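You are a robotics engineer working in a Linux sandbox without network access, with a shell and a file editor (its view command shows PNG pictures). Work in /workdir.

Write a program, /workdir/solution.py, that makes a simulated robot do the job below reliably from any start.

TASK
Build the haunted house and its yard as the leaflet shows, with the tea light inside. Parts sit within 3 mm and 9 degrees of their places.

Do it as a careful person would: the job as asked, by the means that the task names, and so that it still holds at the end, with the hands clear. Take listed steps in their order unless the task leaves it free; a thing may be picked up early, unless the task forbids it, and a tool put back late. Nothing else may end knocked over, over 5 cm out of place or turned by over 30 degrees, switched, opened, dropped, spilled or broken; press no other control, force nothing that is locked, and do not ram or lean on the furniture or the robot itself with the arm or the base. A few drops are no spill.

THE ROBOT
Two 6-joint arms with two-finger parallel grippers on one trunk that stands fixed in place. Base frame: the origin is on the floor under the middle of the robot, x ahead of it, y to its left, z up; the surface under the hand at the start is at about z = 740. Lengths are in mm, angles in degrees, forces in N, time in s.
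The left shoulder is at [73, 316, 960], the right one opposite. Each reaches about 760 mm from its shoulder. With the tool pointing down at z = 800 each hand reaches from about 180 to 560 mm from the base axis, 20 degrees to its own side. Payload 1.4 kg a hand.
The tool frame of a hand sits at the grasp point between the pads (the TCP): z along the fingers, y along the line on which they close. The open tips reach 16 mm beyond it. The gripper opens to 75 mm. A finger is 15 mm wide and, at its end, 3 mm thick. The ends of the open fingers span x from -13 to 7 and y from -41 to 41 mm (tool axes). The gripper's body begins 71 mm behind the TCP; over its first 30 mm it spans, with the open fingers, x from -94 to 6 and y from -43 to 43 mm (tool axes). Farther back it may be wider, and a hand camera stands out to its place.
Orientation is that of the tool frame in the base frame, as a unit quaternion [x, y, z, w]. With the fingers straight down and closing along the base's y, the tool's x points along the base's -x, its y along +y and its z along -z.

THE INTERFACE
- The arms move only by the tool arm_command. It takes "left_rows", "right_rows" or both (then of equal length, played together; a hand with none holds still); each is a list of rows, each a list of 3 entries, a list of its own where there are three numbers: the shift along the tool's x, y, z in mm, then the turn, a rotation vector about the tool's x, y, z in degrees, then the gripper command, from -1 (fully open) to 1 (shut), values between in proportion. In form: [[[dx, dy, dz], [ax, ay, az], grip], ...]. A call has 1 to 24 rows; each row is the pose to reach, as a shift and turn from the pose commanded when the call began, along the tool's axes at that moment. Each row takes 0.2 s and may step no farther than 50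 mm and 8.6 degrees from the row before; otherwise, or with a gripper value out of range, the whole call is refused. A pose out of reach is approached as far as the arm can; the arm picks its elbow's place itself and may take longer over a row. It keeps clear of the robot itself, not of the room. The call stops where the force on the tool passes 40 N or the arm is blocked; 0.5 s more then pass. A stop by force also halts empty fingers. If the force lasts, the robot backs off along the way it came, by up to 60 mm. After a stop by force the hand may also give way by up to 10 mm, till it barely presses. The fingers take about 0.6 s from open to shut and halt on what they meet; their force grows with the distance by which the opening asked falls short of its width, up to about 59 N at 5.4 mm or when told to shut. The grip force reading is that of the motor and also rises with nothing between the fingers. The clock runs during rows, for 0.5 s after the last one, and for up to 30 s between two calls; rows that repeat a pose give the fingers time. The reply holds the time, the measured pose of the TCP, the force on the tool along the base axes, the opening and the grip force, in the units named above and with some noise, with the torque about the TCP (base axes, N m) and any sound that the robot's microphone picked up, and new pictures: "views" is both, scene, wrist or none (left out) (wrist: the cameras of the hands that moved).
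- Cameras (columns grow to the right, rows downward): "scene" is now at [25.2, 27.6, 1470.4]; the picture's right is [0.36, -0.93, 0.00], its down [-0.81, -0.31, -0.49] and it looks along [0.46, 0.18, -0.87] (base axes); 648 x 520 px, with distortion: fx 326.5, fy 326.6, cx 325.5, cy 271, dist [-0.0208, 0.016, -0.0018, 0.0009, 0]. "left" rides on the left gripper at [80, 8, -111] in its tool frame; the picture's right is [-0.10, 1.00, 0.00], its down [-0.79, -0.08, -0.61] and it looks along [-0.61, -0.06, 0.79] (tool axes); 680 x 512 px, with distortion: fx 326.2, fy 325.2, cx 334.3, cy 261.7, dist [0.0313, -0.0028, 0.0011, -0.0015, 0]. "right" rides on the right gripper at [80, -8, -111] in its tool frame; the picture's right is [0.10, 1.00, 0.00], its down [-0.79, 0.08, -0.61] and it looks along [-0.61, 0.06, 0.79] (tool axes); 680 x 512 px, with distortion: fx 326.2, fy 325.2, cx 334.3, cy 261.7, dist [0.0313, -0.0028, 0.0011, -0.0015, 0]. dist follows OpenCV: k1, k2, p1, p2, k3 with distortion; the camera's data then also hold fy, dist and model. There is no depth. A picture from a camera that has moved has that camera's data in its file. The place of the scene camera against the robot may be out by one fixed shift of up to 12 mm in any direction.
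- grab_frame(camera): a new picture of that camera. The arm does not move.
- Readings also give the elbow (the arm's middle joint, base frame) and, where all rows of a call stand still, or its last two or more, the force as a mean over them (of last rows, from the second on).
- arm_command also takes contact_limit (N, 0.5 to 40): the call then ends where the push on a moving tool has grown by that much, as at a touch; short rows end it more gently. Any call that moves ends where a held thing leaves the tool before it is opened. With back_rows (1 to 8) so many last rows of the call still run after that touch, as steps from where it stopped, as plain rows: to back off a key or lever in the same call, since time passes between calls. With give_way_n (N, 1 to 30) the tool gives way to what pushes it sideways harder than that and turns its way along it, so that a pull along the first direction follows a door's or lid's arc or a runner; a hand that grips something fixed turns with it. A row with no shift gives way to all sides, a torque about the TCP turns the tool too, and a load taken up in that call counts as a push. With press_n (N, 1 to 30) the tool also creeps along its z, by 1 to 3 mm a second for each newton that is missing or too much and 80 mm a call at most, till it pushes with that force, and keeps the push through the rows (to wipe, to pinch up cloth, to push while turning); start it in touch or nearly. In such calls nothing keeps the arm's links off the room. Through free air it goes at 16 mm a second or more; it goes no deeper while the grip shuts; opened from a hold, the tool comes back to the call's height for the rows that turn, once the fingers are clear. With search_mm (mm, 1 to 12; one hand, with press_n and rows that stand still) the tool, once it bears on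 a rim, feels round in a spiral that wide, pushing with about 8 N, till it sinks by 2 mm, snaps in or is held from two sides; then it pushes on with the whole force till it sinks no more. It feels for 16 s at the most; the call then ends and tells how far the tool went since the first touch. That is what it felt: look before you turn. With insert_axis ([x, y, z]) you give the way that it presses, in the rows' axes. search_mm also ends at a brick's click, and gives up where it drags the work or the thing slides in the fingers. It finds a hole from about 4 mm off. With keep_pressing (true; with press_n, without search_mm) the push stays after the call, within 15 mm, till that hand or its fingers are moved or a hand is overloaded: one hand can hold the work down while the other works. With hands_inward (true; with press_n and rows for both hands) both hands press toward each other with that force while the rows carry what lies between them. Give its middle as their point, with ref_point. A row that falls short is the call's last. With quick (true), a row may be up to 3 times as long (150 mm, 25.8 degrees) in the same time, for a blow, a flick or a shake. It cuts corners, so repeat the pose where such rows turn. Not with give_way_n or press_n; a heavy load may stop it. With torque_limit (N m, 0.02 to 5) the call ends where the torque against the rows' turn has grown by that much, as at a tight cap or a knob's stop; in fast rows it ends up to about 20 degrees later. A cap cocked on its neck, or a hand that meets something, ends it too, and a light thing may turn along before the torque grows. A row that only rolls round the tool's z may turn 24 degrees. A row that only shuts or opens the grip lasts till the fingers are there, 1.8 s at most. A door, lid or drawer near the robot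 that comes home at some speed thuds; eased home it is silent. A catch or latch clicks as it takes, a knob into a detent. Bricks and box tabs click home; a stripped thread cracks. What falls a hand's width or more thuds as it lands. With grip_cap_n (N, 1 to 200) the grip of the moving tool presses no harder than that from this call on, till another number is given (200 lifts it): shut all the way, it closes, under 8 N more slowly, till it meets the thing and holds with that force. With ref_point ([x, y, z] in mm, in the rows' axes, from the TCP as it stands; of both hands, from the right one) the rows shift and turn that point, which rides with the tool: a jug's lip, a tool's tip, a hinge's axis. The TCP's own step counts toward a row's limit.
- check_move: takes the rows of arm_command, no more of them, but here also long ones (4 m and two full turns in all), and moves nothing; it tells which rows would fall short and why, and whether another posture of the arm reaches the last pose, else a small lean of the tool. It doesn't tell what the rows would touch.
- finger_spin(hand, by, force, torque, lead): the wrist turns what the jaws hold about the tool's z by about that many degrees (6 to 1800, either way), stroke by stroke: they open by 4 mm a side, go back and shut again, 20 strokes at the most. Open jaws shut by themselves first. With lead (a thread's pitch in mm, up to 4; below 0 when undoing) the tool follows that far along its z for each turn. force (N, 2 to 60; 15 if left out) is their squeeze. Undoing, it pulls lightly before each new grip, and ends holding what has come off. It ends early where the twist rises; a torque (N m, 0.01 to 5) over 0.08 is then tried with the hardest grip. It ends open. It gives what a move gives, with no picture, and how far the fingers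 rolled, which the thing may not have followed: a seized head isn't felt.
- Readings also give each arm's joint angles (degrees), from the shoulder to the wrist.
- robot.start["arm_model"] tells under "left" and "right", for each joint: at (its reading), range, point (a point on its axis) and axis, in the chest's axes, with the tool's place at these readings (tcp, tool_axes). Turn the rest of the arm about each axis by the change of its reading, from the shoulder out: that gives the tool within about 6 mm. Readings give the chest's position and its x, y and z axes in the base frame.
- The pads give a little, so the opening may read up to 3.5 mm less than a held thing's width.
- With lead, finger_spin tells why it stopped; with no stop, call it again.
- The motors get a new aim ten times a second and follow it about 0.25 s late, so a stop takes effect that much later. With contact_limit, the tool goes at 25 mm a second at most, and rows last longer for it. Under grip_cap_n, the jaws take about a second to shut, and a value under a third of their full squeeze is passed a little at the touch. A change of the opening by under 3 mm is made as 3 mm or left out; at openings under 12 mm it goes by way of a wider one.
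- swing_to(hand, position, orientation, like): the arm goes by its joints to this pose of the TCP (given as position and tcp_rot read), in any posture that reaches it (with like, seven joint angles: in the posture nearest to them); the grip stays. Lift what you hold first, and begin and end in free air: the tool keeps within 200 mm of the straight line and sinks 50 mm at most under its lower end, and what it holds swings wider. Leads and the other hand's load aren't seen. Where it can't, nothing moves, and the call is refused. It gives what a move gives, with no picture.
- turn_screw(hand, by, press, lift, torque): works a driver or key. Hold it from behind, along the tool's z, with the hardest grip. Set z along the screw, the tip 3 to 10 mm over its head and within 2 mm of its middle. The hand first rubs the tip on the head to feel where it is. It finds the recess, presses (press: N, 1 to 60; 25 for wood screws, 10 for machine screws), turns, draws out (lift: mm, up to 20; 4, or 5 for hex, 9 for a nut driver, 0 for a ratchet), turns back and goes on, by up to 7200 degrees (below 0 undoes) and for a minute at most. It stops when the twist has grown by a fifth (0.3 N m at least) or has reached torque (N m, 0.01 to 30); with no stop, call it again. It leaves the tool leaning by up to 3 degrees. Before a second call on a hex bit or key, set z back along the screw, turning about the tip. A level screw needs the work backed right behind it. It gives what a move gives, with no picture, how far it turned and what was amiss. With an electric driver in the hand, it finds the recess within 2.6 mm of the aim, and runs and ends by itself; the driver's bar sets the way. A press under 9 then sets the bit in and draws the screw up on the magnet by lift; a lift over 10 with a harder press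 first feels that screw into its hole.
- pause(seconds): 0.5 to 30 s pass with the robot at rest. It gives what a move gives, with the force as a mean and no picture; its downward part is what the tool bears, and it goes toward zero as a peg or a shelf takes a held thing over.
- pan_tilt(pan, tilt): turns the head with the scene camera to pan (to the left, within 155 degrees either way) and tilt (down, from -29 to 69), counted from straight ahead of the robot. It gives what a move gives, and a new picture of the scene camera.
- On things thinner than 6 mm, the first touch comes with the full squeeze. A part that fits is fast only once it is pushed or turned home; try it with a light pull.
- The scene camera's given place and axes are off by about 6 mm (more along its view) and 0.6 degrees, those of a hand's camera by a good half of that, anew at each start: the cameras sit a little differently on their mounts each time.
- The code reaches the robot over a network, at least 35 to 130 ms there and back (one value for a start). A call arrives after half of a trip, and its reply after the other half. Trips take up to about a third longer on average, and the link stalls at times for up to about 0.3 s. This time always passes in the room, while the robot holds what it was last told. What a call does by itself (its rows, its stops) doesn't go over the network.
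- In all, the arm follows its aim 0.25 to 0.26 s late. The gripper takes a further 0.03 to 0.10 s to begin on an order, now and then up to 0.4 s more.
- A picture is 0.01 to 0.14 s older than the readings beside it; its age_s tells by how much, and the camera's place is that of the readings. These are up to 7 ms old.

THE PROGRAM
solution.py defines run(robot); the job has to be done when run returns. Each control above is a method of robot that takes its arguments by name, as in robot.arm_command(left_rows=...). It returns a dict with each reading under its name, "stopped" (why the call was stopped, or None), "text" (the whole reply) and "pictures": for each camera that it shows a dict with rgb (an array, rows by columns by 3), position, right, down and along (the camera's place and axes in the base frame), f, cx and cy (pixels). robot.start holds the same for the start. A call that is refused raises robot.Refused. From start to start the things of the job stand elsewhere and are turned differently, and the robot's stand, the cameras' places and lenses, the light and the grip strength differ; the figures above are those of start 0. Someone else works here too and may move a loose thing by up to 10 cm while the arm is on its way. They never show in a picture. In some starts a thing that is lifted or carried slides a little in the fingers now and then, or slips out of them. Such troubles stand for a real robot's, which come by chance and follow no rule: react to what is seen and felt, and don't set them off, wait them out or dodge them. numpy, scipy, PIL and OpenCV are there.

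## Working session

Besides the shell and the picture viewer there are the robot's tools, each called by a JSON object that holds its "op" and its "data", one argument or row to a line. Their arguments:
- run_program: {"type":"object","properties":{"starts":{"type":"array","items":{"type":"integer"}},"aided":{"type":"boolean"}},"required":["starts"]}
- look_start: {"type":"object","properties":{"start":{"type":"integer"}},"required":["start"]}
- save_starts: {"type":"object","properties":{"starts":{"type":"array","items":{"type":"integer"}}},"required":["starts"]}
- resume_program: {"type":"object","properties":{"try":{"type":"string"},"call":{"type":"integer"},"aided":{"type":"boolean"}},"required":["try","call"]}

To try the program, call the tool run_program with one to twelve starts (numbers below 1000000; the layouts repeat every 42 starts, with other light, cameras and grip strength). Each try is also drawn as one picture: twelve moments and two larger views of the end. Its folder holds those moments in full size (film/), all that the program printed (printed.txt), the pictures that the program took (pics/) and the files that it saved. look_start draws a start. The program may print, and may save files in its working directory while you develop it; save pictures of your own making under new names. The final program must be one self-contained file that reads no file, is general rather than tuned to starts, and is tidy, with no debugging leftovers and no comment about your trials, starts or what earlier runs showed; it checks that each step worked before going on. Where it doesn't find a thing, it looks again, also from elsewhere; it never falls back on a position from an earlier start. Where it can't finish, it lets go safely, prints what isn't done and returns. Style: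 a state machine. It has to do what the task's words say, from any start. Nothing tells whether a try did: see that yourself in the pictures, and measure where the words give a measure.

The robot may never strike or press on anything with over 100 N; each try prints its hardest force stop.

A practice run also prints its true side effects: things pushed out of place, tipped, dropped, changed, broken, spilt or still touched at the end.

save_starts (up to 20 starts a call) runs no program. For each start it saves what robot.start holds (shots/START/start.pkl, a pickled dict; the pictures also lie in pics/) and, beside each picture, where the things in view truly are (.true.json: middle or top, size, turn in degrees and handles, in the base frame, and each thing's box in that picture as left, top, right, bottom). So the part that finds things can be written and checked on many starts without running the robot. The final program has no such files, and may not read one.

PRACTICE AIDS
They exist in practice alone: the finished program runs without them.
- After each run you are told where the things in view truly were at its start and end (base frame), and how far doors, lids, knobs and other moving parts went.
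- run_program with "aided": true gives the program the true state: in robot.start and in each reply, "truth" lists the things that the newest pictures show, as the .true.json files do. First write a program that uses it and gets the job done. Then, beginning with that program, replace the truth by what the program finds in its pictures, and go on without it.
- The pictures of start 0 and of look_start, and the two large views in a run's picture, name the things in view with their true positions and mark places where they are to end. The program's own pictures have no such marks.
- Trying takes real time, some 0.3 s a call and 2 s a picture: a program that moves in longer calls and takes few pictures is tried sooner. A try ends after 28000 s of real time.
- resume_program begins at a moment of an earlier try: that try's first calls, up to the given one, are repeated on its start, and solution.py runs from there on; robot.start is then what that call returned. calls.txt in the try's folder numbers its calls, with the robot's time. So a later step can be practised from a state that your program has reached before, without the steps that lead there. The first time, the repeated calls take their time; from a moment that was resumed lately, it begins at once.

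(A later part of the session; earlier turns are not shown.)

```bash
cd /workdir/dev; cat src/10_geometry.py src/20_models.py
```

```text
import copy
import itertools
import math
from collections import Counter
from contextlib import suppress
from dataclasses import dataclass, replace
from enum import Enum, auto
from functools import cached_property, lru_cache

import cv2
import numpy as np
from scipy.sparse.csgraph import dijkstra
from scipy.spatial import ConvexHull
from scipy.spatial.transform import Rotation

# --------------------------------------------------------------------------
# Poses (4 x 4 matrices; mm and degrees)
# --------------------------------------------------------------------------


def turn(axis, degrees):
    """Turn about a coordinate axis; an array of angles gives an array of poses."""
    angle = np.radians(degrees)
    i, j = (axis + 1) % 3, (axis + 2) % 3
    T = np.zeros(np.shape(angle) + (4, 4))
    T[..., axis, axis] = T[..., 3, 3] = 1
    T[..., i, i] = T[..., j, j] = np.cos(angle)
    T[..., j, i] = np.sin(angle)
    T[..., i, j] = -T[..., j, i]
    return T


def shift(x=0.0, y=0.0, z=0.0):
    T = np.eye(4)
    T[:3, 3] = x, y, z
    return T


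def twist(v):
    """Pose from a shift and a rotation vector (six numbers, or rows of six)."""
    v = np.asarray(v, float)
    T = np.zeros(v.shape[:-1] + (4, 4))
    if v.ndim == 1:
        T[:3, :3] = cv2.Rodrigues(np.radians(v[3:]))[0]
    else:
        T[:, :3, :3] = Rotation.from_rotvec(v[:, 3:], degrees=True).as_matrix()
    T[..., :3, 3] = v[..., :3]
    T[..., 3, 3] = 1
    return T


def untwist(T):
    vector = Rotation.from_matrix(T[..., :3, :3]).as_rotvec(degrees=True)
    return np.concatenate([T[..., :3, 3], vector], -1)


inv = np.linalg.inv


def apply(T, points):
    """Points (n, 3) moved by a pose, or by each of an array of poses."""
    return np.asarray(points, float) @ np.swapaxes(T[..., :3, :3], -1, -2) + T[..., None, :3, 3]


def norm(v):
    return np.linalg.norm(v, axis=-1)


def unit(v):
    return v / np.maximum(norm(v), 1e-9)[..., None]


def gap(A, B):
    """Distance and angle between two poses."""
    d = untwist(inv(A) @ B)
    return norm(d[..., :3]), norm(d[..., 3:])


def heading(T):
    return math.degrees(math.atan2(T[1, 0], T[0, 0]))


def flat(x, y, z, yaw):
    return shift(x, y, z) @ turn(2, yaw)


# --------------------------------------------------------------------------
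# The robot
# --------------------------------------------------------------------------

SIDE = {"left": 1.0, "right": -1.0}
OTHER = {"left": "right", "right": "left"}
SHOULDER = np.array([60.0, 300.0, 960.0])
SHOULDER_OUT, UPPER_ARM, FOREARM, ELBOW_OUT, WRIST = 20.0, 264.0, 245.0, 60.0, 73.7
HAND = np.array([44.1, 0.0, 166.5])
JOINT_RANGE = np.array([[-148, 173], [-88, 118], [2, 175], [-88, 88], [2, 178], [-118, 118.0]])
FULL_OPENING = 75.0
DOWN = turn(1, 180)


def links(hand, q):
    """Frames of the six joints and of the tool, for one posture or rows of them."""
    s, q = SIDE[hand], np.asarray(q, float)
    steps = (shift(*SHOULDER * (1, s, 1)) @ turn(2, -s * q[..., 0]),
             shift(x=SHOULDER_OUT) @ turn(1, q[..., 1]),
             shift(z=UPPER_ARM) @ turn(1, q[..., 2]),
             shift(-ELBOW_OUT, 0, FOREARM) @ turn(1, q[..., 3]),
             shift(z=WRIST) @ turn(0, s * (90 - q[..., 4])),
             turn(2, -s * q[..., 5]),
             shift(*HAND))
    frames = [steps[0]]
    for step in steps[1:]:
        frames.append(frames[-1] @ step)
    return frames


def forward(hand, q):
    return links(hand, q)[-1]


def backward(hand, T):
    """Joint angles for a tool pose or an array of them; NaN where it is too far."""
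    s = SIDE[hand]
    wrist = T[..., :3, 3] - T[..., :3, 0] * HAND[0] - T[..., :3, 2] * HAND[2] - SHOULDER * (1, s, 1)
    azimuth = np.arctan2(wrist[..., 1], wrist[..., 0])
    cos, sin = np.cos(azimuth), np.sin(azimuth)
    sideways = cos[..., None] * T[..., 1, :3] - sin[..., None] * T[..., 0, :3]
    pitch = np.arctan2(cos * T[..., 0, 2] + sin * T[..., 1, 2], T[..., 2, 2]) % (2 * math.pi)
    lean, roll = np.arcsin(np.clip(-sideways[..., 2], -1, 1)), np.arctan2(sideways[..., 0], sideways[..., 1])
    out = np.hypot(wrist[..., 0], wrist[..., 1]) - SHOULDER_OUT - WRIST * np.sin(pitch)
    up = wrist[..., 2] - WRIST * np.cos(pitch)
    fore = math.hypot(FOREARM, ELBOW_OUT)
    cosine = (out**2 + up**2 - UPPER_ARM**2 - fore**2) / (2 * UPPER_ARM * fore)
    bend = np.arccos(np.where(abs(cosine) <= 1, cosine, np.nan))
    shoulder = np.arctan2(out, up) - np.arctan2(fore * np.sin(bend), UPPER_ARM + fore * cosine)
    elbow = bend + math.atan2(ELBOW_OUT, FOREARM)
    return np.degrees(np.stack([-s * azimuth, shoulder, elbow, pitch - shoulder - elbow, math.pi / 2 - s * lean, -s * roll], -1))


def drawn_in(hand, T, distance):
    """A tool pose, shifted toward the shoulder."""
    return shift(*distance * unit(SHOULDER * (1, SIDE[hand], 1) - apply(T, [-HAND])[0])) @ T


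def posture_of(hand, T):
    """Joint angles for a pose that the arm has taken, even at its very limit."""
    return next(q for q in (backward(hand, drawn_in(hand, T, short)) for short in range(0, 200, 2)) if not np.isnan(q).any())


def slack(q):
    """Degrees left to the nearest joint stop, or half the millimetres to a stretched arm; negative out of reach."""
    room = np.minimum(q - JOINT_RANGE[:, 0], JOINT_RANGE[:, 1] - q).min(-1)
    bend = q[..., 2] - math.degrees(math.atan2(ELBOW_OUT, FOREARM))
    return np.nan_to_num(np.minimum(room, (0.0196 * bend * abs(bend) - 1) / 2), nan=-90.0)


def hand_weight_torques(hand, q):
    """About the four joints that the hand's weight bends."""
    frames = links(hand, q)
    middle = apply(frames[-1], [(-35, 0, -110)])[..., 0, :]
    axes = [frames[j][..., :3, 1] for j in (1, 2, 3)] + [-SIDE[hand] * frames[4][..., :3, 0]]
    return np.stack([(axis * np.cross(middle - frames[j + 1][..., :3, 3], (0, 0, -0.012))).sum(-1)
                     for j, axis in enumerate(axes)], -1)


def camera_mount(hand):
    return shift(80.4, 7.9 * SIDE[hand], -111.3) @ turn(2, 90 + 5.6 * SIDE[hand]) @ turn(0, -37.76)
# --------------------------------------------------------------------------
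# The kit: every piece is a few extruded outlines
# --------------------------------------------------------------------------

TABLE_Z, BOARD, THICK, TAB, SLOT = 740.0, 12.0, 4.0, 7.7, 4.6


class Prism:
    """An outline with holes, extruded from `low` to `high` along the z of its frame.

    Cut edges are burnt dark. `face` tells how the faces look: "dark", "light" (lighter than
    anything seen in their holes), "lit" (lighter than all around), "painted" or "hidden".
    """

    CELL = 0.5

    def __init__(self, outline, low, high, face="painted", holes=(), frame=None, step=2.0, burnt=True):
        self.outline = np.asarray(outline, float)
        self.holes = [np.asarray(h, float)[::-1] for h in holes]
        self.low, self.high, self.face, self.burnt = low, high, face, burnt
        self.frame = np.eye(4) if frame is None else frame
        rims = [self._rim(self.outline, step)] + [self._rim(h, 2.0) for h in self.holes]
        self.points, self.normals, self.lengths = (np.concatenate(x) for x in zip(*rims))
        self.in_hole = np.arange(len(self.points)) >= len(rims[0][0])
        self.box = np.array([np.r_[self.outline.min(0), low], np.r_[self.outline.max(0), high]])
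        self.origin = self.box[0, :2] - 30
        size = np.int32((self.box[1, :2] + 30 - self.origin) / self.CELL)
        solid = np.zeros(size[::-1], np.uint8)
        cv2.fillPoly(solid, [np.int32(np.round((self.outline - self.origin) / self.CELL * 16))], 1, shift=4)
        self.field = self.CELL * (cv2.distanceTransform(1 - solid, cv2.DIST_L2, 5)
                                  - cv2.distanceTransform(solid, cv2.DIST_L2, 5) + solid)

    @staticmethod
    def _rim(corners, step):
        points, normals, lengths = [], [], []
        for a, b in zip(corners, np.roll(corners, -1, 0)):
            length = norm(b - a)
            if length < 1.2:
                continue
            along = (b - a) / length
            count = max(1, round((length - 1.5) / step))
            at = 0.75 + (np.arange(count) + 0.5) * (length - 1.5) / count
            points += list(a + at[:, None] * along)
            normals += [(along[1], -along[0])] * count
            lengths += [length / count] * count
        return np.array(points), np.array(normals), np.array(lengths)

    def distance(self, points):
        """Signed distance of points given in the prism's frame."""
        cells = (points[..., :2] - self.origin) / self.CELL
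        kept = np.clip(cells, 0, np.array(self.field.shape[::-1]) - 1.0)
        index = np.int32(kept + 0.5)
        side = self.field[index[..., 1], index[..., 0]] + 0.8 * self.CELL * norm(cells - kept)
        level = np.maximum(self.low - points[..., 2], points[..., 2] - self.high)
        return np.where((side > 0) & (level > 0), np.hypot(side, level), np.maximum(side, level))

    def hides(self, points, eye, margin):
        """Which of the points lie behind this prism, seen from the eye (all in its frame)."""
        first, last = ray_in_box(points, eye, self.box + [[-margin], [margin]])
        hit = np.flatnonzero(first < last)
        hidden = np.zeros(len(points), bool)
        at = first[hit, None] + (last - first)[hit, None] * np.linspace(0.02, 0.98, 16)
        probes = points[hit, None] + at[..., None] * (eye - points[hit])[:, None]
        hidden[hit] = self.distance(probes).min(1) < margin
        return hidden

    def edges(self, eye):
        """Edges facing the eye: points, tangents, way to the brighter side, whether that is known, length."""
        facing = ((eye[:2] - self.points) * self.normals).sum(1) > 0
        out = np.c_[self.normals, np.zeros(len(facing))]
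        along = np.cross((0, 0, 1.0), out)
        found = []
        for level, up in ((self.low, -1.0), (self.high, 1.0)):
            points = np.c_[self.points, np.full(len(facing), level)]
            if (eye[2] - level) * up <= 0:
                keep, bright, known = facing & ~self.in_hole, np.tile((0, 0, up), (len(out), 1)), self.burnt
            elif self.face == "dark":
                keep, bright, known = ~facing, out, True
            else:
                keep, bright = np.ones_like(facing), -out
                known = (facing & self.burnt) | (self.in_hole & (self.face == "light")) | (self.face == "lit")
            known = np.broadcast_to(known, keep.shape)
            found.append((points[keep], along[keep], bright[keep], known[keep], self.lengths[keep]))
        sides = unit(np.roll(self.outline, -1, 0) - self.outline) @ [[0, -1], [1, 0]]
        before = np.roll(sides, 1, 0)
        sight = eye[:2] - self.outline
        convex = before[:, 0] * sides[:, 1] - before[:, 1] * sides[:, 0] > 0
        grazed = np.flatnonzero(convex & ((sight * sides).sum(1) * (sight * before).sum(1) < 0))
        count = max(3, round((self.high - self.low) / 2))
        for part in (np.arange(count) + 1) / (count + 1):
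            n = len(grazed)
            found.append((np.c_[self.outline[grazed], np.full(n, self.low + part * (self.high - self.low))],
                          np.tile((0, 0, 1.0), (n, 1)), np.c_[(sides + before)[grazed], np.zeros(n)],
                          np.full(n, self.burnt), np.full(n, 2.0)))
        return [np.concatenate(x) for x in zip(*found)]


def ray_in_box(points, eye, box):
    """The stretch of each way from a point (0) to the eye (1) that lies in a box."""
    way = eye - points
    way = np.where(abs(way) < 1e-9, 1e-9, way)
    a, b = (box[0] - points) / way, (box[1] - points) / way
    return np.maximum(np.minimum(a, b).max(-1), 0), np.minimum(np.maximum(a, b).min(-1), 1)


def mirrored(half):
    """A closed outline from its right half, listed from the bottom up."""
    return list(half) + [(-x, z) for x, z in reversed(half) if x > 1e-6]


def arc(x, y, rx, ry, first, last, count):
    return [(x + rx * math.cos(a), y + ry * math.sin(a)) for a in np.radians(np.linspace(first, last, count))]


def circle(x, y, r, count=24):
    return arc(x, y, r, r, 0, 360 - 360 / count, count)


def oblong(x, y, width, depth):
    return [(x + i * width / 2, y + j * depth / 2) for i, j in ((-1, -1), (1, -1), (1, 1), (-1, 1))]


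def tab(half):
    return [(half - 1.5, 0), (half, 1.5), (half, TAB)]


def slit(x, mouth, end):
    """A cross-lap slit with a flared mouth, from left to right."""
    flare = mouth + math.copysign(2.3, end - mouth)
    return [(x - 3.6, mouth), (x - 2.3, flare), (x - 2.3, end), (x + 2.3, end), (x + 2.3, flare), (x + 3.6, mouth)]


def plate(outline, face="painted", holes=()):
    """An upright plate: x along it, y across it, z up from its foot."""
    return [Prism(outline, -THICK / 2, THICK / 2, face, holes, turn(0, 90))]


def gable(half_tab, holes):
    return plate(mirrored(tab(half_tab) + slit(42, TAB, 42.7) + [
        (54, TAB), (54, 77.7), (35.8, 93.9), (39.2, 97.7), (39, 99.8), (29.7, 108.1), (27.6, 108.2),
        (24.2, 104.2), (3.4, 122.7), (2.3, 120.7), (2.3, 110.7)]), holes=holes)


SHAPES = {
    "wall": plate(mirrored(tab(19) + [(54, TAB), (54, 77.7)] + slit(42, 77.7, 42.4)[::-1])),
    "door gable": gable(23, [[(-10.7, 13.5), (10.7, 13.5)] + arc(0, 44.5, 10.7, 10.7, 0, 180, 7)]),
    "window gable": gable(15, [circle(0, 85.7, 9.2, 14)]),
    "ridge": plate([(-63.5, 0)] + slit(-52, 0, 10.8) + slit(32, 0, 10.8) + [(63.5, 0), (63.5, 39)]
                   + slit(52, 39, 27.2)[::-1]
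                   + [p for x in (30.8, 16.5, 2.2, -12.1) for p in ((x + 4.3, 39), (x, 44.5), (x - 4.3, 39))]
                   + [(-26, 39), (-26, 56.6), (-23, 56.6), (-23, 63), (-47, 63), (-47, 56.6), (-44, 56.6),
                      (-44, 39), (-63.5, 39)]),
    "bat": plate(mirrored(slit(0, 0, 11.8)[3:] + [
        (8.3, 0), (11, 11.4), (19.4, 9.2), (23.4, 16), (31.8, 15), (36.8, 24.4), (28.2, 36.6), (16.4, 37.8),
        (9.2, 31.4), (7.2, 42), (3, 35.8)]), "dark"),
    "forked tree": plate(mirrored(tab(10) + [
        (15.5, TAB), (9.4, 20.5), (9.4, 57.5), (24, 77), (32, 83), (34.3, 86.5), (32, 89.5), (25, 87), (25, 109),
        (21, 111), (17.5, 109), (17, 80), (6.5, 65.5), (3.8, 65), (2.3, 62), (2.3, 37.5)]), "dark"),
    "tall tree": plate(mirrored(slit(0, 0, 30.5)[3:] + [
        (16.5, 0), (9.5, 16), (9.5, 68), (20, 79.5), (30, 81), (32, 84.5), (29.5, 87.5), (19, 85.5), (8.6, 76),
        (6.4, 91), (19.3, 106.5), (18, 110.5), (14.7, 110.3), (5.6, 100), (3.6, 122)]), "dark"),
    "fence": plate(mirrored(tab(27.2) + [(36.5, TAB)] + [
        p for x in (32, 19.2, 6.4) for p in ((x + 4.5, 39), (x + 4.5, 40.7), (x, 46.7), (x - 4.5, 40.7), (x - 4.5, 39))])),
    "ghost": plate(mirrored(tab(12) + [(18.5, TAB), (16.2, 35), (25, 42), (26, 45.5), (23, 48.5), (14.7, 45.3)]
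                            + arc(0, 51.5, 14.5, 14.5, 0, 90, 6))),
    "pumpkin": plate(mirrored(tab(15.7) + arc(7, 25, 18, 19, -55, 90, 9) + [(3.3, 43.6), (3.3, 52)])),
    "gravestone": plate(mirrored(tab(7.5) + [(13.5, TAB)] + arc(0, 34.2, 13.5, 13.5, 0, 90, 6))),
}

HOUSE = (-35.0, 42.0)
BASE_SLOTS = [(-35, 84, 30.6, SLOT), (-35, 0, 46.6, SLOT), (-77, 42, SLOT, 38.6), (7, 42, SLOT, 38.6),
              (74, 55, 20.6, SLOT), (48, -18, 15.6, SLOT), (92, -18, 15.6, SLOT), (22, -58, 32, SLOT),
              (70, -96, 55, SLOT), (-70, -96, 55, SLOT), (-85, -52, 24.6, SLOT)]
SHAPES["base"] = [Prism(oblong(0, 0, 228, 220), -BOARD, 0, "light",
                        [oblong(*s) for s in BASE_SLOTS] + [circle(*HOUSE, 20.3)], step=6)]
```

```bash
cd /workdir/dev; cat src/25_bodies.py src/28_kit.py src/30_belief.py
```

```text
ROOF_SLOPE, DORMER = 41.63, 16.0
SHAPES["roof board"] = [  # x down the slope from the slots' middle, z up from the underside
    Prism([(-32.1, -52)] + [p for y in np.arange(-45.5, 46, 13) for p in arc(36.9, y, 6.5, 6.5, -90, 60, 6)]
          + [(36.9, 52), (-32.1, 52)], 0, THICK, "dark", [oblong(0, y, 15.6, SLOT) for y in (-42, 42)]),
    Prism(oblong(1, 0, 26, 24), THICK, THICK + DORMER, "hidden"),
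    Prism(oblong(1, 0, 23, 21), THICK + DORMER, THICK + DORMER + 0.1, "lit")]
SHAPES["tea light"] = [Prism(circle(0, 0, 19, 32), 0, 18, "lit", burnt=False),
                       Prism(circle(0, 0, 4.5, 10), 18, 37, "hidden")]
SHAPES["rack"] = [Prism(oblong(0, 0, 260, 290), -BOARD, 0, step=6)]


@lru_cache(maxsize=None)
def kind_of(name):
    return next(kind for kind in SHAPES if kind in name)


def skin_of(kind):
    """Points on a piece's edges."""
    return np.concatenate([apply(prism.frame, np.c_[rim, np.full(len(rim), level)])
                           for prism in SHAPES[kind] for level in (prism.low, prism.high)
                           for rim in (prism.outline, prism.points[~prism.in_hole][::2])])


SKINS = {kind: skin_of(kind) for kind in SHAPES}


# --------------------------------------------------------------------------
# The room that the robot takes up
# --------------------------------------------------------------------------


class Hull:
    """A convex solid, given by its corners."""

    def __init__(self, corners, spacing):
        self.corners = np.array(corners, float)
        hull = ConvexHull(self.corners)
        self.planes = np.unique(hull.equations.round(4), axis=0)
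        dense = []
        for a, b, c in self.corners[hull.simplices]:
            n = int(max(norm(b - a), norm(c - a), norm(c - b)) * 3 / spacing) + 1
            dense += [a + (b - a) * i / n + (c - a) * j / n for i in range(n + 1) for j in range(n + 1 - i)]
        dense = np.array(dense)
        skin, far = list(self.corners), norm(dense[:, None] - self.corners).min(1)
        while far.max() > 0.7 * spacing:
            skin.append(dense[far.argmax()])
            far = np.minimum(far, norm(dense - skin[-1]))
        self.skin = np.array(skin)

    def distance(self, points):
        return (points @ self.planes[:, :3].T + self.planes[:, 3]).max(-1)

    def hides(self, points, eye, margin):
        here = points @ self.planes[:, :3].T + self.planes[:, 3] - margin
        there = self.planes[:, :3] @ eye + self.planes[:, 3] - margin
        cut = here / np.where(here == there, 1e-9, here - there)
        first = np.where(here > 0, np.where(there > 0, 2, cut), 0).max(1)
        return first < np.where((here <= 0) & (there > 0), cut, 1).min(1)


def block(x, y, z):
    return [(i, j, k) for i in x for j in y for k in z]


FINGER_CUTS = [block((-5, 6.5), (0, 2.5), (15.5,)), block((-25, 6.5), (0, 6), (-9,)),
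               block((-73, 6.5), (0, 23), (-52,)), block((-94, 6.5), (0, 29), (-71,))]
FINGER = [Hull(a + b, spacing) for a, b, spacing in zip(FINGER_CUTS, FINGER_CUTS[1:], (5, 9, 13))]
HOUSING = [Hull(block((-94, 6), (-46, 46), (-101, -66)), 14),
           Hull([(x, y, z) for x, y in circle(-44, 0, 36, 8) for z in (-175, -101)], 20)]
CAMERA_BOX = block((-15, 15), (-15, 15), (-28, 2))
CAMERA = {hand: [Hull(apply(camera_mount(hand), CAMERA_BOX), 12),
                 Hull(block((-10,), (-6, 8), (-140, -124)) + list(apply(camera_mount(hand), block((-8, 8), (-8, 8), (-14,)))), 16)]
          for hand in SIDE}


def hand_solids(hand, opening):
    """The hand's solids, each with its frame in the tool's."""
    jaws = [np.diag([1.0, side, 1, 1]) @ shift(y=opening / 2) for side in (1, -1)]
    return [(hull, jaw) for jaw in jaws for hull in FINGER] + [(hull, np.eye(4)) for hull in HOUSING + CAMERA[hand]]


@lru_cache(maxsize=64)
def hand_skin(hand, opening):
    return np.concatenate([apply(frame, hull.skin) for hull, frame in hand_solids(hand, opening)])


ARM_BALLS = ([(1, (0, 0, z), 42) for z in (0, 55, 110, 165, 215)] + [(2, (0, 0, 0), 55), (2, (-55, 0, 15), 55)]
             + [(2, (-60, 0, z), 42) for z in (70, 115, 160, 200)] + [(3, (0, 0, 0), 48), (3, (0, 0, 36), 48), (3, (-58, 0, 70), 44), (4, (0, 0, 0), 42)])
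ARM_RADII = np.array([radius for _, _, radius in ARM_BALLS], float)


def arm_balls(frames):
    return np.stack([apply(frames[link], [point])[..., 0, :] for link, point, _ in ARM_BALLS], -2)
# --------------------------------------------------------------------------
# The leaflet, and how each piece can be held
# --------------------------------------------------------------------------

TOP, RACK_DEPTH, RECESS_DEPTH = TABLE_Z + BOARD, 8.0, 8.0


@dataclass(eq=False)
class Spot:
    """Somewhere for a piece to sit."""
    board: str
    place: np.ndarray  # in the board's frame
    joint: str = "slot"  # or "lap", "pegs", "recess", "flat"
    stroke: float = TAB  # from where the piece first meets its mates to its place
    mates: tuple = ()


def rack_slots(rack, places):
    return {name: Spot(rack, flat(x, y, -RACK_DEPTH, yaw), "slot", RACK_DEPTH) for name, (x, y, yaw) in places.items()}


STOCK = rack_slots("left rack", {
    "door gable": (-68, 105, 0), "window gable": (68, 105, 0), "forked tree": (-60, 20, 0), "tall tree": (60, 20, 0),
    "left wall": (-68, -55, 0), "right wall": (68, -55, 0), "ridge": (-54.3, -120, 180), "bat": (80, -120, 0),
}) | rack_slots("right rack", {
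    "left gravestone": (-105, 30, 0), "ghost": (-35, 30, 0), "right gravestone": (30, 30, 0), "pumpkin": (98, 30, 0),
    "left fence": (-60, 100, 0), "right fence": (60, 100, 0)})

RACKS, WALLS, GABLES = ("left rack", "right rack"), ("left wall", "right wall"), ("window gable", "door gable")
BOARDS, LYING = ("base",) + RACKS, Spot(None, np.eye(4), "flat", 0)
ROOFS = ("left roof board", "right roof board")
LOOSE, TOP_HEAVY = ROOFS + ("tea light",), ("forked tree", "tall tree", "bat")
ON_SLOPE = turn(1, ROOF_SLOPE) @ shift(x=40.3)
LEAFLET = {  # in the order of its steps
    "tea light": Spot("base", flat(*HOUSE, -RECESS_DEPTH, 0), "recess", RECESS_DEPTH),
    "left wall": Spot("base", flat(-77, 42, -TAB, 90)),
    "right wall": Spot("base", flat(7, 42, -TAB, 90)),
    "window gable": Spot("base", flat(-35, 84, -TAB, 0), "lap", 70, WALLS),
    "door gable": Spot("base", flat(-35, 0, -TAB, 0), "lap", 70, WALLS),
    "ridge": Spot("base", flat(-35, 32, 92.2, -90), "lap", 22.8, GABLES),
    "left roof board": Spot("base", flat(*HOUSE, 118.7, 180) @ ON_SLOPE, "pegs", 7.0, GABLES),
    "right roof board": Spot("base", flat(*HOUSE, 118.7, 0) @ ON_SLOPE, "pegs", 7.0, GABLES),
    "bat": Spot("base", flat(-35, -20, 107.6, 0), "lap", 23.6, ("ridge",)),
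    "forked tree": Spot("base", flat(74, 55, -TAB, 0)),
    "tall tree": Spot("base", flat(74, 55, 0, 90), "lap", 57.3, ("forked tree",)),
    "left gravestone": Spot("base", flat(48, -18, -TAB, 0)),
    "right gravestone": Spot("base", flat(92, -18, -TAB, 0)),
    "pumpkin": Spot("base", flat(22, -58, -TAB, 0)),
    "ghost": Spot("base", flat(-85, -52, -TAB, 0)),
    "left fence": Spot("base", flat(-70, -96, -TAB, 0)),
    "right fence": Spot("base", flat(70, -96, -TAB, 0)),
}


def poses_at(spot, name):
    """The poses, in the board's frame, in which a piece sits rightly at a spot."""
    if kind_of(name) == "tea light":
        yaws = range(0, 360, 45)
    else:
        yaws = (0,) if spot is LEAFLET[name] and kind_of(name) in ("ridge", "roof board") else (0, 180)
    return [spot.place @ turn(2, yaw) for yaw in yaws]


def half_foot(name):
    """Half the length of the part of a plate that stands in a slot."""
    outline = SHAPES[kind_of(name)][0].outline
    return outline[outline[:, 1] < 3, 0].max()


FINGERTIP, PAD = 15.5, 5.0  # beyond the tool's point
PAD_PLACES = {  # where the middle of the pads may lie on each plate, the best first
    "wall": [(0, 56)], "door gable": [(0, 95), (0, 75)], "window gable": [(0, 102), (0, 66)],
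    "ridge": [(-10, 24), (10, 24)], "bat": [(-14, 26), (14, 26)], "forked tree": [(0, 48), (0, 56), (0, 36)],
    "tall tree": [(0, 88), (0, 98)], "fence": [(0, 29)], "ghost": [(0, 46), (0, 55), (0, 34)],
    "pumpkin": [(0, 30), (0, 35)], "gravestone": [(0, 31), (0, 38)],
}
EDGE_PLACES = {  # x, z, width
    "gravestone": (0, 27, 27.0), "forked tree": (0, 40, 18.8), "tall tree": (0, 55, 19.0), "ghost": (0, 23, 34.8),
    "ridge": (-35, 59.8, 24.0), "pumpkin": (0, 25, 50.0)}


@dataclass
class Grasp:
    pose: np.ndarray  # of the tool, in the piece's frame
    width: float
    cost: float


def face_grasps(pads):
    return [Grasp(shift(x, 0, z) @ turn(1, tilt) @ turn(2, flip) @ DOWN @ shift(z=-PAD), THICK, (tilt / 45)**2 + 0.2 * rank)
            for rank, (x, z) in enumerate(pads) for tilt in range(-70, 71, 10) for flip in (0, 180)]


def edge_grasps(kind, x, z, width):
    """Grasps of a narrow plate by its two edges, which let the hand lean out of the plate's plane."""
    grasps = [Grasp(flat(x, 0, z, 90) @ turn(1, tilt) @ turn(2, flip) @ DOWN @ shift(z=-PAD), width, 6 + (tilt / 60)**2)
              for tilt in range(-60, 61, 15) for flip in (0, 180)]
    prism = SHAPES[kind][0]
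    return [grasp for grasp in grasps
            if prism.distance(apply(inv(prism.frame) @ grasp.pose, hand_skin("left", width + 9))).min() > 2]


def side_grasps(x, y, lowest, sides, tilts):
    """Grasps of an upright block by its sides (closing direction: width), with the fingers above a level."""
    grasps = []
    for (yaw, width), tilt, flip in itertools.product(sides.items(), tilts, (0, 180)):
        pose = turn(1, tilt) @ turn(2, flip) @ DOWN @ shift(z=3 - FINGERTIP)
        depth = apply(pose, np.concatenate(FINGER_CUTS))[:, 2].min()
        if depth > -7:
            grasps.append(Grasp(flat(x, y, lowest - depth, yaw) @ pose, width, (tilt / 35)**2))
    return grasps


GRASPS = {kind: face_grasps(pads) for kind, pads in PAD_PLACES.items()}
for kind, place in EDGE_PLACES.items():
    GRASPS[kind] += edge_grasps(kind, *place)
GRASPS["roof board"] = side_grasps(1, 0, THICK + 1.5, {0: 24, 90: 26}, range(-50, 51, 10))
GRASPS["tea light"] = side_grasps(0, 0, RECESS_DEPTH + 0.5, {0: 38, 30: 38, 60: 38, 90: 38, 120: 38, 150: 38}, (-30, -15, 0, 15, 30))
GRASPS["base"] = (side_grasps(-84.2, 42, -6.5, {90: 59.6}, range(-50, 51, 10))
                  + side_grasps(-35, 85.7, -6.5, {0: 48.6}, range(-50, 51, 10)))


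def hooking(joint, side):
    """How a piece is led into a tight joint: it leans, so that one edge dips in, and is drawn against the far wall.

    Gives that edge in the piece's frame, the way to draw it along y, and the lean.
    """
    edge, draw, lean = {"slot": (2.0, 1, 16.0), "recess": (19.0, 1, 9.0), "pegs": (44.0, -1, 12.0)}[joint]
    return np.array([0, edge * side, 0]), draw * side, -lean * side


def leaning(edge, lean, offset):
    """A piece's pose, relative to its upright pose at the joint's mouth, when it leans about an edge."""
    return shift(*(edge + offset)) @ turn(0, lean) @ shift(*-edge)
# --------------------------------------------------------------------------
# What is known: one Kalman filter over the arms' errors and the things' poses
# --------------------------------------------------------------------------

ARM_ERRORS = {  # block: spread before anything is seen
    "stand": [2.5, 2.5, 1.5, 0.2, 0.2, 0.3],
    "zero": [0.7, 1.0, 1.0, 2.0, 2.0, 3.0],
    "gain": [0.15, 0.3, 0.2, 0.25, 0.25, 0.15],
    "sag": [0.1, 0.15, 0.4, 0.5],
    "wobble": [0.04, 0.04, 0.05, 0.15, 0.1, 0.12],
    "mount": [2.3, 2.0, 4.5, 0.3, 0.3, 0.3],
}
MIDDLE_POSTURE = np.array([0, 40, 70, 60, 90, 0.0])
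BACKLASH = 0.125


@dataclass
class Thing:
    kind: str
    parent: str  # a thing, a hand or None for the room
    nominal: np.ndarray


@dataclass
class ArmState:
    reading: np.ndarray = None
    joints: np.ndarray = None
    opening: float = FULL_OPENING
    force: np.ndarray = None
    play: float = 0.0  # how far the first joint's link trails its motor


class Belief:
    def __init__(self):
        self.blocks, self.x, self.P = {}, np.zeros(0), np.zeros((0, 0))
        self.things, self.keep_out = {}, []
        self.arms = {hand: ArmState() for hand in SIDE}
        for hand in SIDE:
            for block, spread in ARM_ERRORS.items():
                self.restart((hand, block), spread)
        self.restart(("scene", "mount"), [7, 7, 10, 0.6, 0.6, 0.6])

    def restart(self, key, spread):
        if key not in self.blocks:
            self.blocks[key] = np.arange(len(spread)) + len(self.x)
            self.x, self.P = np.pad(self.x, (0, len(spread))), np.pad(self.P, (0, len(spread)))
        at = self.blocks[key]
        self.x[at] = self.P[at] = self.P[:, at] = 0
        self.P[at, at] = np.square(spread)

    def loosen(self, name, spread, frame=np.eye(4)):
        """Allow for a small move of a thing, along and about the axes of a frame within it."""
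        at = self.blocks[name]
        moves = untwist(frame @ twist(0.01 * np.diag(spread)) @ inv(frame)) * 100
        self.P[np.ix_(at, at)] += moves.T @ moves

    def spread(self, name):
        at = self.blocks[name]
        return np.sqrt(self.P[at, at])

    def put(self, name, parent, pose, spread):
        """Believe a thing to be at a pose in its parent's frame."""
        self.things[name] = Thing(kind_of(name), parent, pose)
        self.restart(name, spread)

    def attach(self, name, parent, spread):
        self.put(name, parent, inv(self.pose(parent)) @ self.pose(name), spread)

    def children(self, parent):
        return [name for name, thing in self.things.items() if thing.parent == parent]

    def read(self, reply):
        for hand, arm in self.arms.items():
            if hand + "_position" not in reply:
                continue
            reading = shift(*reply[hand + "_position"])
            reading[:3, :3] = Rotation.from_quat(reply[hand + "_tcp_rot"]).as_matrix()
            joints = np.delete(np.array(reply[hand + "_joint angles"], float), 2)
            if arm.joints is not None:
                self._follow(hand, joints - arm.joints)
            arm.reading, arm.joints = reading, joints
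            arm.opening = reply[hand + "_grip_width"]
            arm.force = np.array(reply[hand + "_contact_force"], float)

    def _follow(self, hand, moved):
        """A moving arm takes up its backlash and forgets its last small errors."""
        arm = self.arms[hand]
        arm.play = float(np.clip(arm.play - moved[0], -BACKLASH, BACKLASH))
        kept = np.exp(-np.maximum(abs(moved) - 0.1, 0) / 3 - max(norm(moved) - 0.2, 0) / 25)
        at = self.blocks[hand, "wobble"]
        self.x[at] *= kept
        self.P[at] *= kept[:, None]
        self.P[:, at] *= kept
        self.P[at, at] += (1 - kept**2) * np.square(ARM_ERRORS["wobble"])

    def joint_errors(self, hand, q, x, play):
        part = {block: x[..., self.blocks[hand, block]] for block in ARM_ERRORS}
        errors = part["zero"] + part["wobble"] + part["gain"] * np.radians(q - MIDDLE_POSTURE)
        errors[..., 0] += play
        errors[..., 1:5] += part["sag"] * hand_weight_torques(hand, q)
        return errors

    def stand(self, hand, x):
        shoulder = shift(*SHOULDER * (1, SIDE[hand], 1))
        return shoulder @ twist(x[..., self.blocks[hand, "stand"]]) @ inv(shoulder)

    def correction(self, hand, q, x=None, play=0.0):
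        """The pose that turns a tool reading at this posture into the tool's true pose."""
        x = self.x if x is None else x
        return self.stand(hand, x) @ forward(hand, q + self.joint_errors(hand, q, x, play)) @ inv(forward(hand, q))

    def tools(self, hand, postures):
        """Where the tool truly is when the joints read so."""
        return self.stand(hand, self.x) @ forward(hand, postures + self.joint_errors(hand, postures, self.x, 0.0))

    def postures(self, hand, tools):
        """About what the joints read when the tool is truly at these poses."""
        return backward(hand, inv(self.stand(hand, self.x)) @ tools) - self.x[self.blocks[hand, "zero"]]

    def posture(self, hand, tool):
        """Just what they read at one pose."""
        q = self.postures(hand, tool)
        return q + self.x[self.blocks[hand, "zero"]] - self.joint_errors(hand, q, self.x, self.arms[hand].play)

    def pose(self, name, x=None):
        """True pose of a thing or a tool in the room; rows of states give an array of poses."""
        x = self.x if x is None else x
        if name is None:
            return np.eye(4)
        if name in SIDE:
            arm = self.arms[name]
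            return self.correction(name, arm.joints, x, arm.play) @ arm.reading
        return self.pose(self.things[name].parent, x) @ self.local(name, x)

    def local(self, name, x=None):
        return self.things[name].nominal @ twist((self.x if x is None else x)[..., self.blocks[name]])

    def mount(self, hand, x=None):
        return camera_mount(hand) @ twist((self.x if x is None else x)[..., self.blocks[hand, "mount"]])

    def camera(self, picture, x=None):
        x = self.x if x is None else x
        if picture.camera in SIDE:
            return self.pose(picture.camera, x) @ self.mount(picture.camera, x)
        return picture.given @ twist(x[..., self.blocks["scene", "mount"]])

    def predict(self, relation):
        """A pose that depends on the state: its value, Jacobian and covariance."""
        poses = relation(np.vstack([self.x, self.x + 1e-3 * np.eye(len(self.x))]))
        H = untwist(inv(poses[0]) @ poses[1:]).T / 1e-3
        return poses[0], H, H @ self.P @ H.T + np.diag([1e-3] * 3 + [1e-4] * 3)

    def learn(self, relation, H, prior, found, posterior):
        """Take over the pose and covariance that a measurement gave for a relation."""
        gain = self.P @ H.T @ inv(prior)
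        for _ in range(3):
            self.x = self.x + gain @ untwist(inv(relation(self.x)) @ found)
        self.P = self.P - gain @ (prior - posterior) @ gain.T
        self.P = (self.P + self.P.T) / 2
```

```bash
cd /workdir/dev; cat src/35_room.py src/50_moving.py
```

```text
# --------------------------------------------------------------------------
# The room at one moment: what is in the way of a hand or of a camera
# --------------------------------------------------------------------------

FAR = 30.0  # clearances are not told apart beyond this
ROBOT_BOXES = np.array([[(-90, -450, 790), (170, 450, 866)], [(-70, -30, 860), (10, 50, 1600)]], float)
HOME = np.array([-8, -5, 100, 62, 90, -8.0])
PARKED = np.array([-45, -10, 100, 70, 90, 0.0])


def box_distance(points, box):
    beyond = np.maximum(box[0] - points, points - box[1])
    return norm(np.maximum(beyond, 0)) + np.minimum(beyond.max(-1), 0)


class Room:
    def __init__(self, belief):
        self.belief = belief
        self.poses = {name: belief.pose(name) for name in belief.things}
        self.tools = {hand: belief.pose(hand) for hand in SIDE}
        self.postures = {hand: arm.joints for hand, arm in belief.arms.items()}
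        self.openings = {hand: arm.opening for hand, arm in belief.arms.items()}
        self.loads = {hand: belief.children(hand) for hand in SIDE}
        self.keep_out = list(belief.keep_out)

    def suppose(self, hand, tool, opening=None):
        """Imagine a hand, with its load, at another pose."""
        for name in self.loads[hand]:
            self.poses[name] = tool @ inv(self.tools[hand]) @ self.poses[name]
        self.tools[hand], self.postures[hand] = tool, np.nan_to_num(self.belief.postures(hand, tool))
        self.openings[hand] = self.openings[hand] if opening is None else opening
        return self

    def with_poses(self, poses):
        room = copy.copy(self)
        room.poses = self.poses | poses
        return room

    def lying_on(self, board):
        """The loose things that lie on a board."""
        size = SHAPES[kind_of(board)][0].box[1, :2]
        return [name for name in LOOSE if self.belief.things[name].parent is None
                and (abs((inv(self.poses[board]) @ self.poses[name])[:2, 3]) < size).all()]

    def moved(self, board, pose):
        """The room after a board has moved, with what is on it."""
        move = pose @ inv(self.poses[board])
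        return self.with_poses({name: move @ self.poses[name]
                                for name in [board, *self.belief.children(board), *self.lying_on(board)]})

    def emptied(self):
        """The room with nothing in the hands."""
        room = copy.copy(self)
        room.loads = {hand: [] for hand in SIDE}
        return room

    def solids(self, skip=()):
        return [(name, prism, pose @ prism.frame) for name, pose in self.poses.items() if name not in skip
                for prism in SHAPES[kind_of(name)]]

    def distances(self, points, skip=()):
        """Distance of each point (n, 3) to the things and to the table."""
        least = np.minimum(points[:, 2] - TABLE_Z, FAR)
        for _, prism, frame in self.solids(skip):
            corners = apply(frame, block(*prism.box.T))
            low, high = corners.min(0) - FAR, corners.max(0) + FAR
            near = np.flatnonzero(points[:, 2] < high[2])
            near = near[((points[near] > low) & (points[near] < high)).all(1)]
            least[near] = np.minimum(least[near], prism.distance(apply(inv(frame), points[near])))
        return least

    def skin(self, hand, opening):
        """Points on a hand and its load, in the tool's frame."""
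        return np.concatenate([hand_skin(hand, round(opening))] + [
            apply(inv(self.tools[hand]) @ self.poses[name], SKINS[kind_of(name)]) for name in self.loads[hand]])

    def balls(self, hand, tools):
        return arm_balls(links(hand, np.nan_to_num(self.belief.postures(hand, tools))))

    def clearance(self, hand, tools, opening=None, skip=(), alone=False, rough=False):
        """Least room round an arm, its hand and its load, for each of an array of tool poses."""
        opening = self.openings[hand] if opening is None else opening
        skin = self.skin(hand, opening)
        skip = [*skip, *self.loads[hand], *(self.loads[OTHER[hand]] if alone else ())]
        points = apply(tools, skin[::3] if rough else skin)
        least = self.distances(points.reshape(-1, 3), skip).reshape(points.shape[:2]).min(1)
        few = points[:, ::1 if rough else 3]
        balls = self.balls(hand, tools)
        boxes = [(np.eye(4), box) for box in ROBOT_BOXES] + self.keep_out
        for frame, box in boxes:
            least = np.minimum(least, box_distance(apply(inv(frame), few), box).min(1))
        for frame, box in boxes + [(frame, prism.box) for _, prism, frame in self.solids(skip)]:
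            least = np.minimum(least, (box_distance(apply(inv(frame), balls[:, 2:]), box) - ARM_RADII[2:]).min(1))
        own = norm(few[:, :, None] - balls[:, None, :10]) - ARM_RADII[:10] + 10
        least = np.minimum(least, own.min((1, 2)))
        return least if alone else np.minimum(least, self._from_other_arm(hand, few, balls))

    def from_other_arm(self, hand, tools):
        return self._from_other_arm(hand, apply(tools, self.skin(hand, self.openings[hand])[::3]), self.balls(hand, tools))

    def _from_other_arm(self, hand, points, balls):
        other = OTHER[hand]
        theirs = arm_balls(links(other, self.postures[other]))
        apart = norm(balls[:, :, None] - theirs) - ARM_RADII[:, None] - ARM_RADII
        least = np.minimum(apart.min((1, 2)), (norm(points[:, :, None] - theirs) - ARM_RADII).min((1, 2)))
        for hull, frame in hand_solids(other, self.openings[other]):
            back = inv(self.tools[other] @ frame)
            least = np.minimum(least, hull.distance(apply(back, points)).min(1))
            least = np.minimum(least, (hull.distance(apply(back, balls)) - ARM_RADII).min(1))
        return least - 10

    def hidden(self, points, eye, camera, skip=(), snug=()):
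        """Which points an eye does not see. Things in `snug` may touch the points."""
        hidden = np.zeros(len(points), bool)
        for name, prism, frame in self.solids(skip):
            back = inv(frame)
            hidden |= prism.hides(apply(back, points), apply(back, [eye])[0], -0.35 if name in snug else 1.0)
        for box in ROBOT_BOXES[:1]:
            hidden |= np.less(*ray_in_box(points, eye, box))
        for hand in SIDE:
            for hull, frame in hand_solids(hand, self.openings[hand])[:-2 if hand == camera else None]:
                back = inv(self.tools[hand] @ frame)
                hidden |= hull.hides(apply(back, points), apply(back, [eye])[0], 1.0 if hand == camera else 2.5)
            balls = arm_balls(links(hand, self.postures[hand])) - eye
            ways = points - eye
            along = np.clip(ways @ balls.T / (ways**2).sum(1)[:, None], 0, 1)
            hidden |= (norm(along[..., None] * ways[:, None] - balls) < ARM_RADII).any(1)
        return hidden

    def edges_seen(self, name, view, camera, lens):
        """The edges of a thing that a camera at the pose `view` shows."""
        pose = self.poses[name]
        edges = facing_edges(SHAPES[kind_of(name)], (inv(pose) @ view)[:3, 3])
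        points = apply(inv(view) @ pose, edges.points)
        edges = edges[lens.shows(lens.project(points)) & (points[:, 2] > 30)]
        snug = [self.belief.things[name].parent, *BOARDS]
        return edges[~self.hidden(apply(pose, edges.points), view[:3, 3], camera, [name], snug)]

    def route(self, hand, goal, rng, margin=14.0):
        """Postures that lead to the goal with room to spare, or None."""
        ends = np.array([self.postures[hand], goal])
        tools = self.belief.tools(hand, ends)
        at_ends = self.clearance(hand, tools)

        def free(a, b):
            count = int(way_length(hand, a, b) / 14) + 2
            way = self.belief.tools(hand, a + np.linspace(0, 1, count)[:, None] * (b - a))
            need = np.minimum(margin, np.min([at_ends[i] - 2 + 0.15 * gap(tools[i], way)[0] for i in (0, 1)], 0))
            return all((self.clearance(hand, way[k::3]) >= need[k::3]).all() for k in range(min(3, count)))

        nodes = [*ends, HOME]
        for q, tool in zip(ends, tools):
            nodes += [q - (0, lift, 0, 0, 0, 0) for lift in (7, 18, 35)]
            nodes += [self.belief.postures(hand, T) for T in (shift(z=40) @ tool, shift(z=100) @ tool, tool @ shift(z=-50))]
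        known = {}
        for _ in range(4):
            nodes = nodes[:2] + [q for q in nodes[2:] if slack(q) > 0.5]
            way = lazy_search(np.array(nodes), free, known)
            if way is not None:
                return [nodes[i] for i in way[1:]]
            more = ends[rng.integers(0, 2, 40)] + rng.normal(0, 18, (40, 6)) - (0, 15, 0, 0, 0, 0)
            more = more[slack(more) > 2]
            nodes += list(more[self.clearance(hand, self.belief.tools(hand, more)) > margin][:8])
        return None


def way_length(hand, a, b):
    """About how far the hand's farthest point goes between two postures."""
    distances, angles = gap(*(lambda way: (way[:-1], way[1:]))(forward(hand, a + np.linspace(0, 1, 5)[:, None] * (b - a))))
    return distances.sum() + 1.5 * angles.sum()


def lazy_search(nodes, free, known, most=40):
    """Shortest way from node 0 to node 1; only the links that it would use are checked."""
    lengths = norm((nodes[:, None] - nodes) * (1, 1, 1, 0.6, 0.6, 0.4)) + 5
    for _ in range(most):
        for (i, j), is_free in known.items():
            lengths[i, j] = lengths[j, i] = lengths[i, j] if is_free else np.inf
        costs, before = dijkstra(lengths, indices=0, return_predecessors=True)
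        if np.isinf(costs[1]):
            return None
        way = [1]
        while way[0] != 0:
            way.insert(0, before[way[0]])
        for link in (tuple(sorted(pair)) for pair in zip(way, way[1:])):
            if link not in known:
                known[link] = free(nodes[link[0]], nodes[link[1]])
            if not known[link]:
                break
        else:
            return way
    return None
# --------------------------------------------------------------------------
# Moving the arms
# --------------------------------------------------------------------------

STICTION = np.array([0.09, 0.42, 0.22, 0.2, 0.1, 0.3])  # how far each joint trails its command while it moves
STIFFNESS = np.array([80, 80, 80, 12, 10, 10]) * 1000 * math.pi / 180  # N mm per degree


class Trouble(Exception):
    """A step did not go as it should."""


class NoRoute(Trouble):
    """An arm cannot get there; it has touched nothing."""


def between(A, B, step=49.0, turn_step=8.4):
    """Poses on the straight way from A to B, without A."""
    d = untwist(inv(A) @ B)
    count = max(1, math.ceil(norm(d[:3]) / step), math.ceil(norm(d[3:]) / turn_step))
    return ramp(A, B, count)


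def lead(move):
    """What the joints' commands must be ahead by, against their friction, for a move of the joints."""
    return STICTION * np.clip(move / 0.08, -1, 1)


def ramp(A, B, count):
    return list(A @ twist(np.arange(1, count + 1)[:, None] / count * untwist(inv(A) @ B)))


class Arms:
    def __init__(self, robot, belief, rng):
        self.robot, self.belief, self.rng = robot, belief, rng
        belief.read(robot.start)
        self.aims = {hand: arm.reading for hand, arm in belief.arms.items()}
        self.grips = {hand: -1.0 for hand in SIDE}

    def play(self, hand, aims, **options):
        """Lead a hand through poses given as the arm reads them."""
        aims = [pose for A, B in zip([self.aims[hand], *aims], aims) for pose in between(A, B)]
        for first in range(0, len(aims), 24):
            some = aims[first:first + 24]
            steps = untwist(inv(self.aims[hand]) @ np.array(some))
            rows = [[step[:3].tolist(), step[3:].tolist(), self.grips[hand]] for step in steps]
            reply = self.robot.arm_command(**{hand + "_rows": rows}, **options)
            self.belief.read(reply)
            short = next((reply[key] for key in reply if "reach" in key), None)
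            self.aims[hand] = self.belief.arms[hand].reading if short or reply["stopped"] else some[-1]
            if short:
                raise NoRoute(f"the {hand} arm fell short: {short}")
            if reply["stopped"]:
                raise Trouble(f"the {hand} arm stopped: {reply['stopped']}")

    def set_opening(self, hand, opening):
        """The jaws go to this opening with the hand's next move."""
        self.grips[hand] = 1 - 2 * opening / FULL_OPENING

    def jaws(self, hand, opening, **options):
        self.set_opening(hand, opening)
        self.play(hand, [self.aims[hand]] * 2, **options)

    def posture_for(self, hand, goal):
        """The posture for a true tool pose, or for one a little short of it."""
        for short in (0, 2, 4):
            posture = self.belief.posture(hand, drawn_in(hand, goal, short))
            if slack(posture) > -1:
                return posture
        raise NoRoute(f"a pose is out of the {hand} arm's reach")

    def travel(self, hand, posture, insist=False, step=45.0):
        """Go to a posture round all obstacles; if it insists, also by a narrow way."""
        room = Room(self.belief)
        room.openings[hand] = max(room.openings[hand], (1 - self.grips[hand]) * FULL_OPENING / 2)
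        route = room.route(hand, posture, self.rng) or insist and room.route(hand, posture, self.rng, 4.0)
        if not route:
            raise NoRoute(f"no free way for the {hand} arm")
        aims, last = [], posture_of(hand, self.aims[hand])
        for q in route:
            fine = forward(hand, last + np.linspace(0, 1, 41)[:, None] * (q - last))
            distances, angles = gap(fine[:-1], fine[1:])
            along = np.r_[0, np.cumsum(np.maximum(distances / step, angles / 7.5))]
            parts = np.interp(np.linspace(0, along[-1], math.ceil(along[-1]) + 2)[1:], along, np.linspace(0, 1, 41))
            aims += list(forward(hand, last + parts[:, None] * (q - last)))
            aims.append(aims[-1])
            last = q
        self.play(hand, aims)

    def park(self, hand, posture=PARKED):
        if abs(self.belief.arms[hand].joints - posture).max() > 3:
            self.travel(hand, posture, posture is PARKED)

    def park_both(self):
        """One arm may be in the other's way, so each gets a second turn."""
        for hand in SIDE:
            with suppress(NoRoute):
                self.park(hand)
        for hand in SIDE:
            self.park(hand)

    def go(self, hand, goal, then=()):
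        """Travel to a true tool pose. The other arm makes way for it, and for the poses that follow."""
        posture, other = self.posture_for(hand, goal), OTHER[hand]
        for aside in (self.belief.arms[other].joints, HOME, PARKED):
            room = Room(self.belief).suppose(other, self.belief.tools(other, aside))
            if aside is PARKED or room.from_other_arm(hand, np.array([goal, *then])).min() > 22:
                try:
                    self.park(other, aside)
                    return self.travel(hand, posture, aside is PARKED)
                except NoRoute:
                    if aside is PARKED:
                        raise

    def slide(self, hand, *goals, step=15.0):
        """Go straight to each of some true tool poses."""
        aims, last = [], posture_of(hand, self.belief.arms[hand].reading)
        for goal in goals:
            wanted = self.posture_for(hand, goal)
            start, end = forward(hand, np.array([last, wanted]) + lead(wanted - last))
            aims += [start] + between(start, end, step, 3.0)
            last = wanted
        self.play(hand, aims)

    def settle(self, hand, goal, tolerance, frame=np.eye(4), tries=4):
        """Correct the tool's pose until a frame that rides on it is where it should be."""
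        for _ in range(tries):
            if (abs(untwist(inv(goal @ frame) @ self.belief.pose(hand) @ frame)[:3]) < tolerance).all():
                return
            self.slide(hand, goal)

    def bearing(self, hand, goal, force, point, way=(0, 0, 0)):
        """The command under which the tool, at a true pose and about to move a short way, exerts a force at a point."""
        wanted = self.posture_for(hand, goal)
        moved = apply(forward(hand, wanted + np.vstack([np.zeros(6), 0.01 * np.eye(6)])), apply(inv(goal), [point]))[:, 0]
        torques = (moved[1:] - moved[0]) @ force / math.radians(0.01)
        return forward(hand, wanted + lead(self.posture_for(hand, shift(*way) @ goal) - wanted) + torques / STIFFNESS)

    def relax(self, hand):
        """Stop pushing, and stay where the arm is."""
        self.play(hand, ramp(self.aims[hand], self.belief.arms[hand].reading, 2))
```

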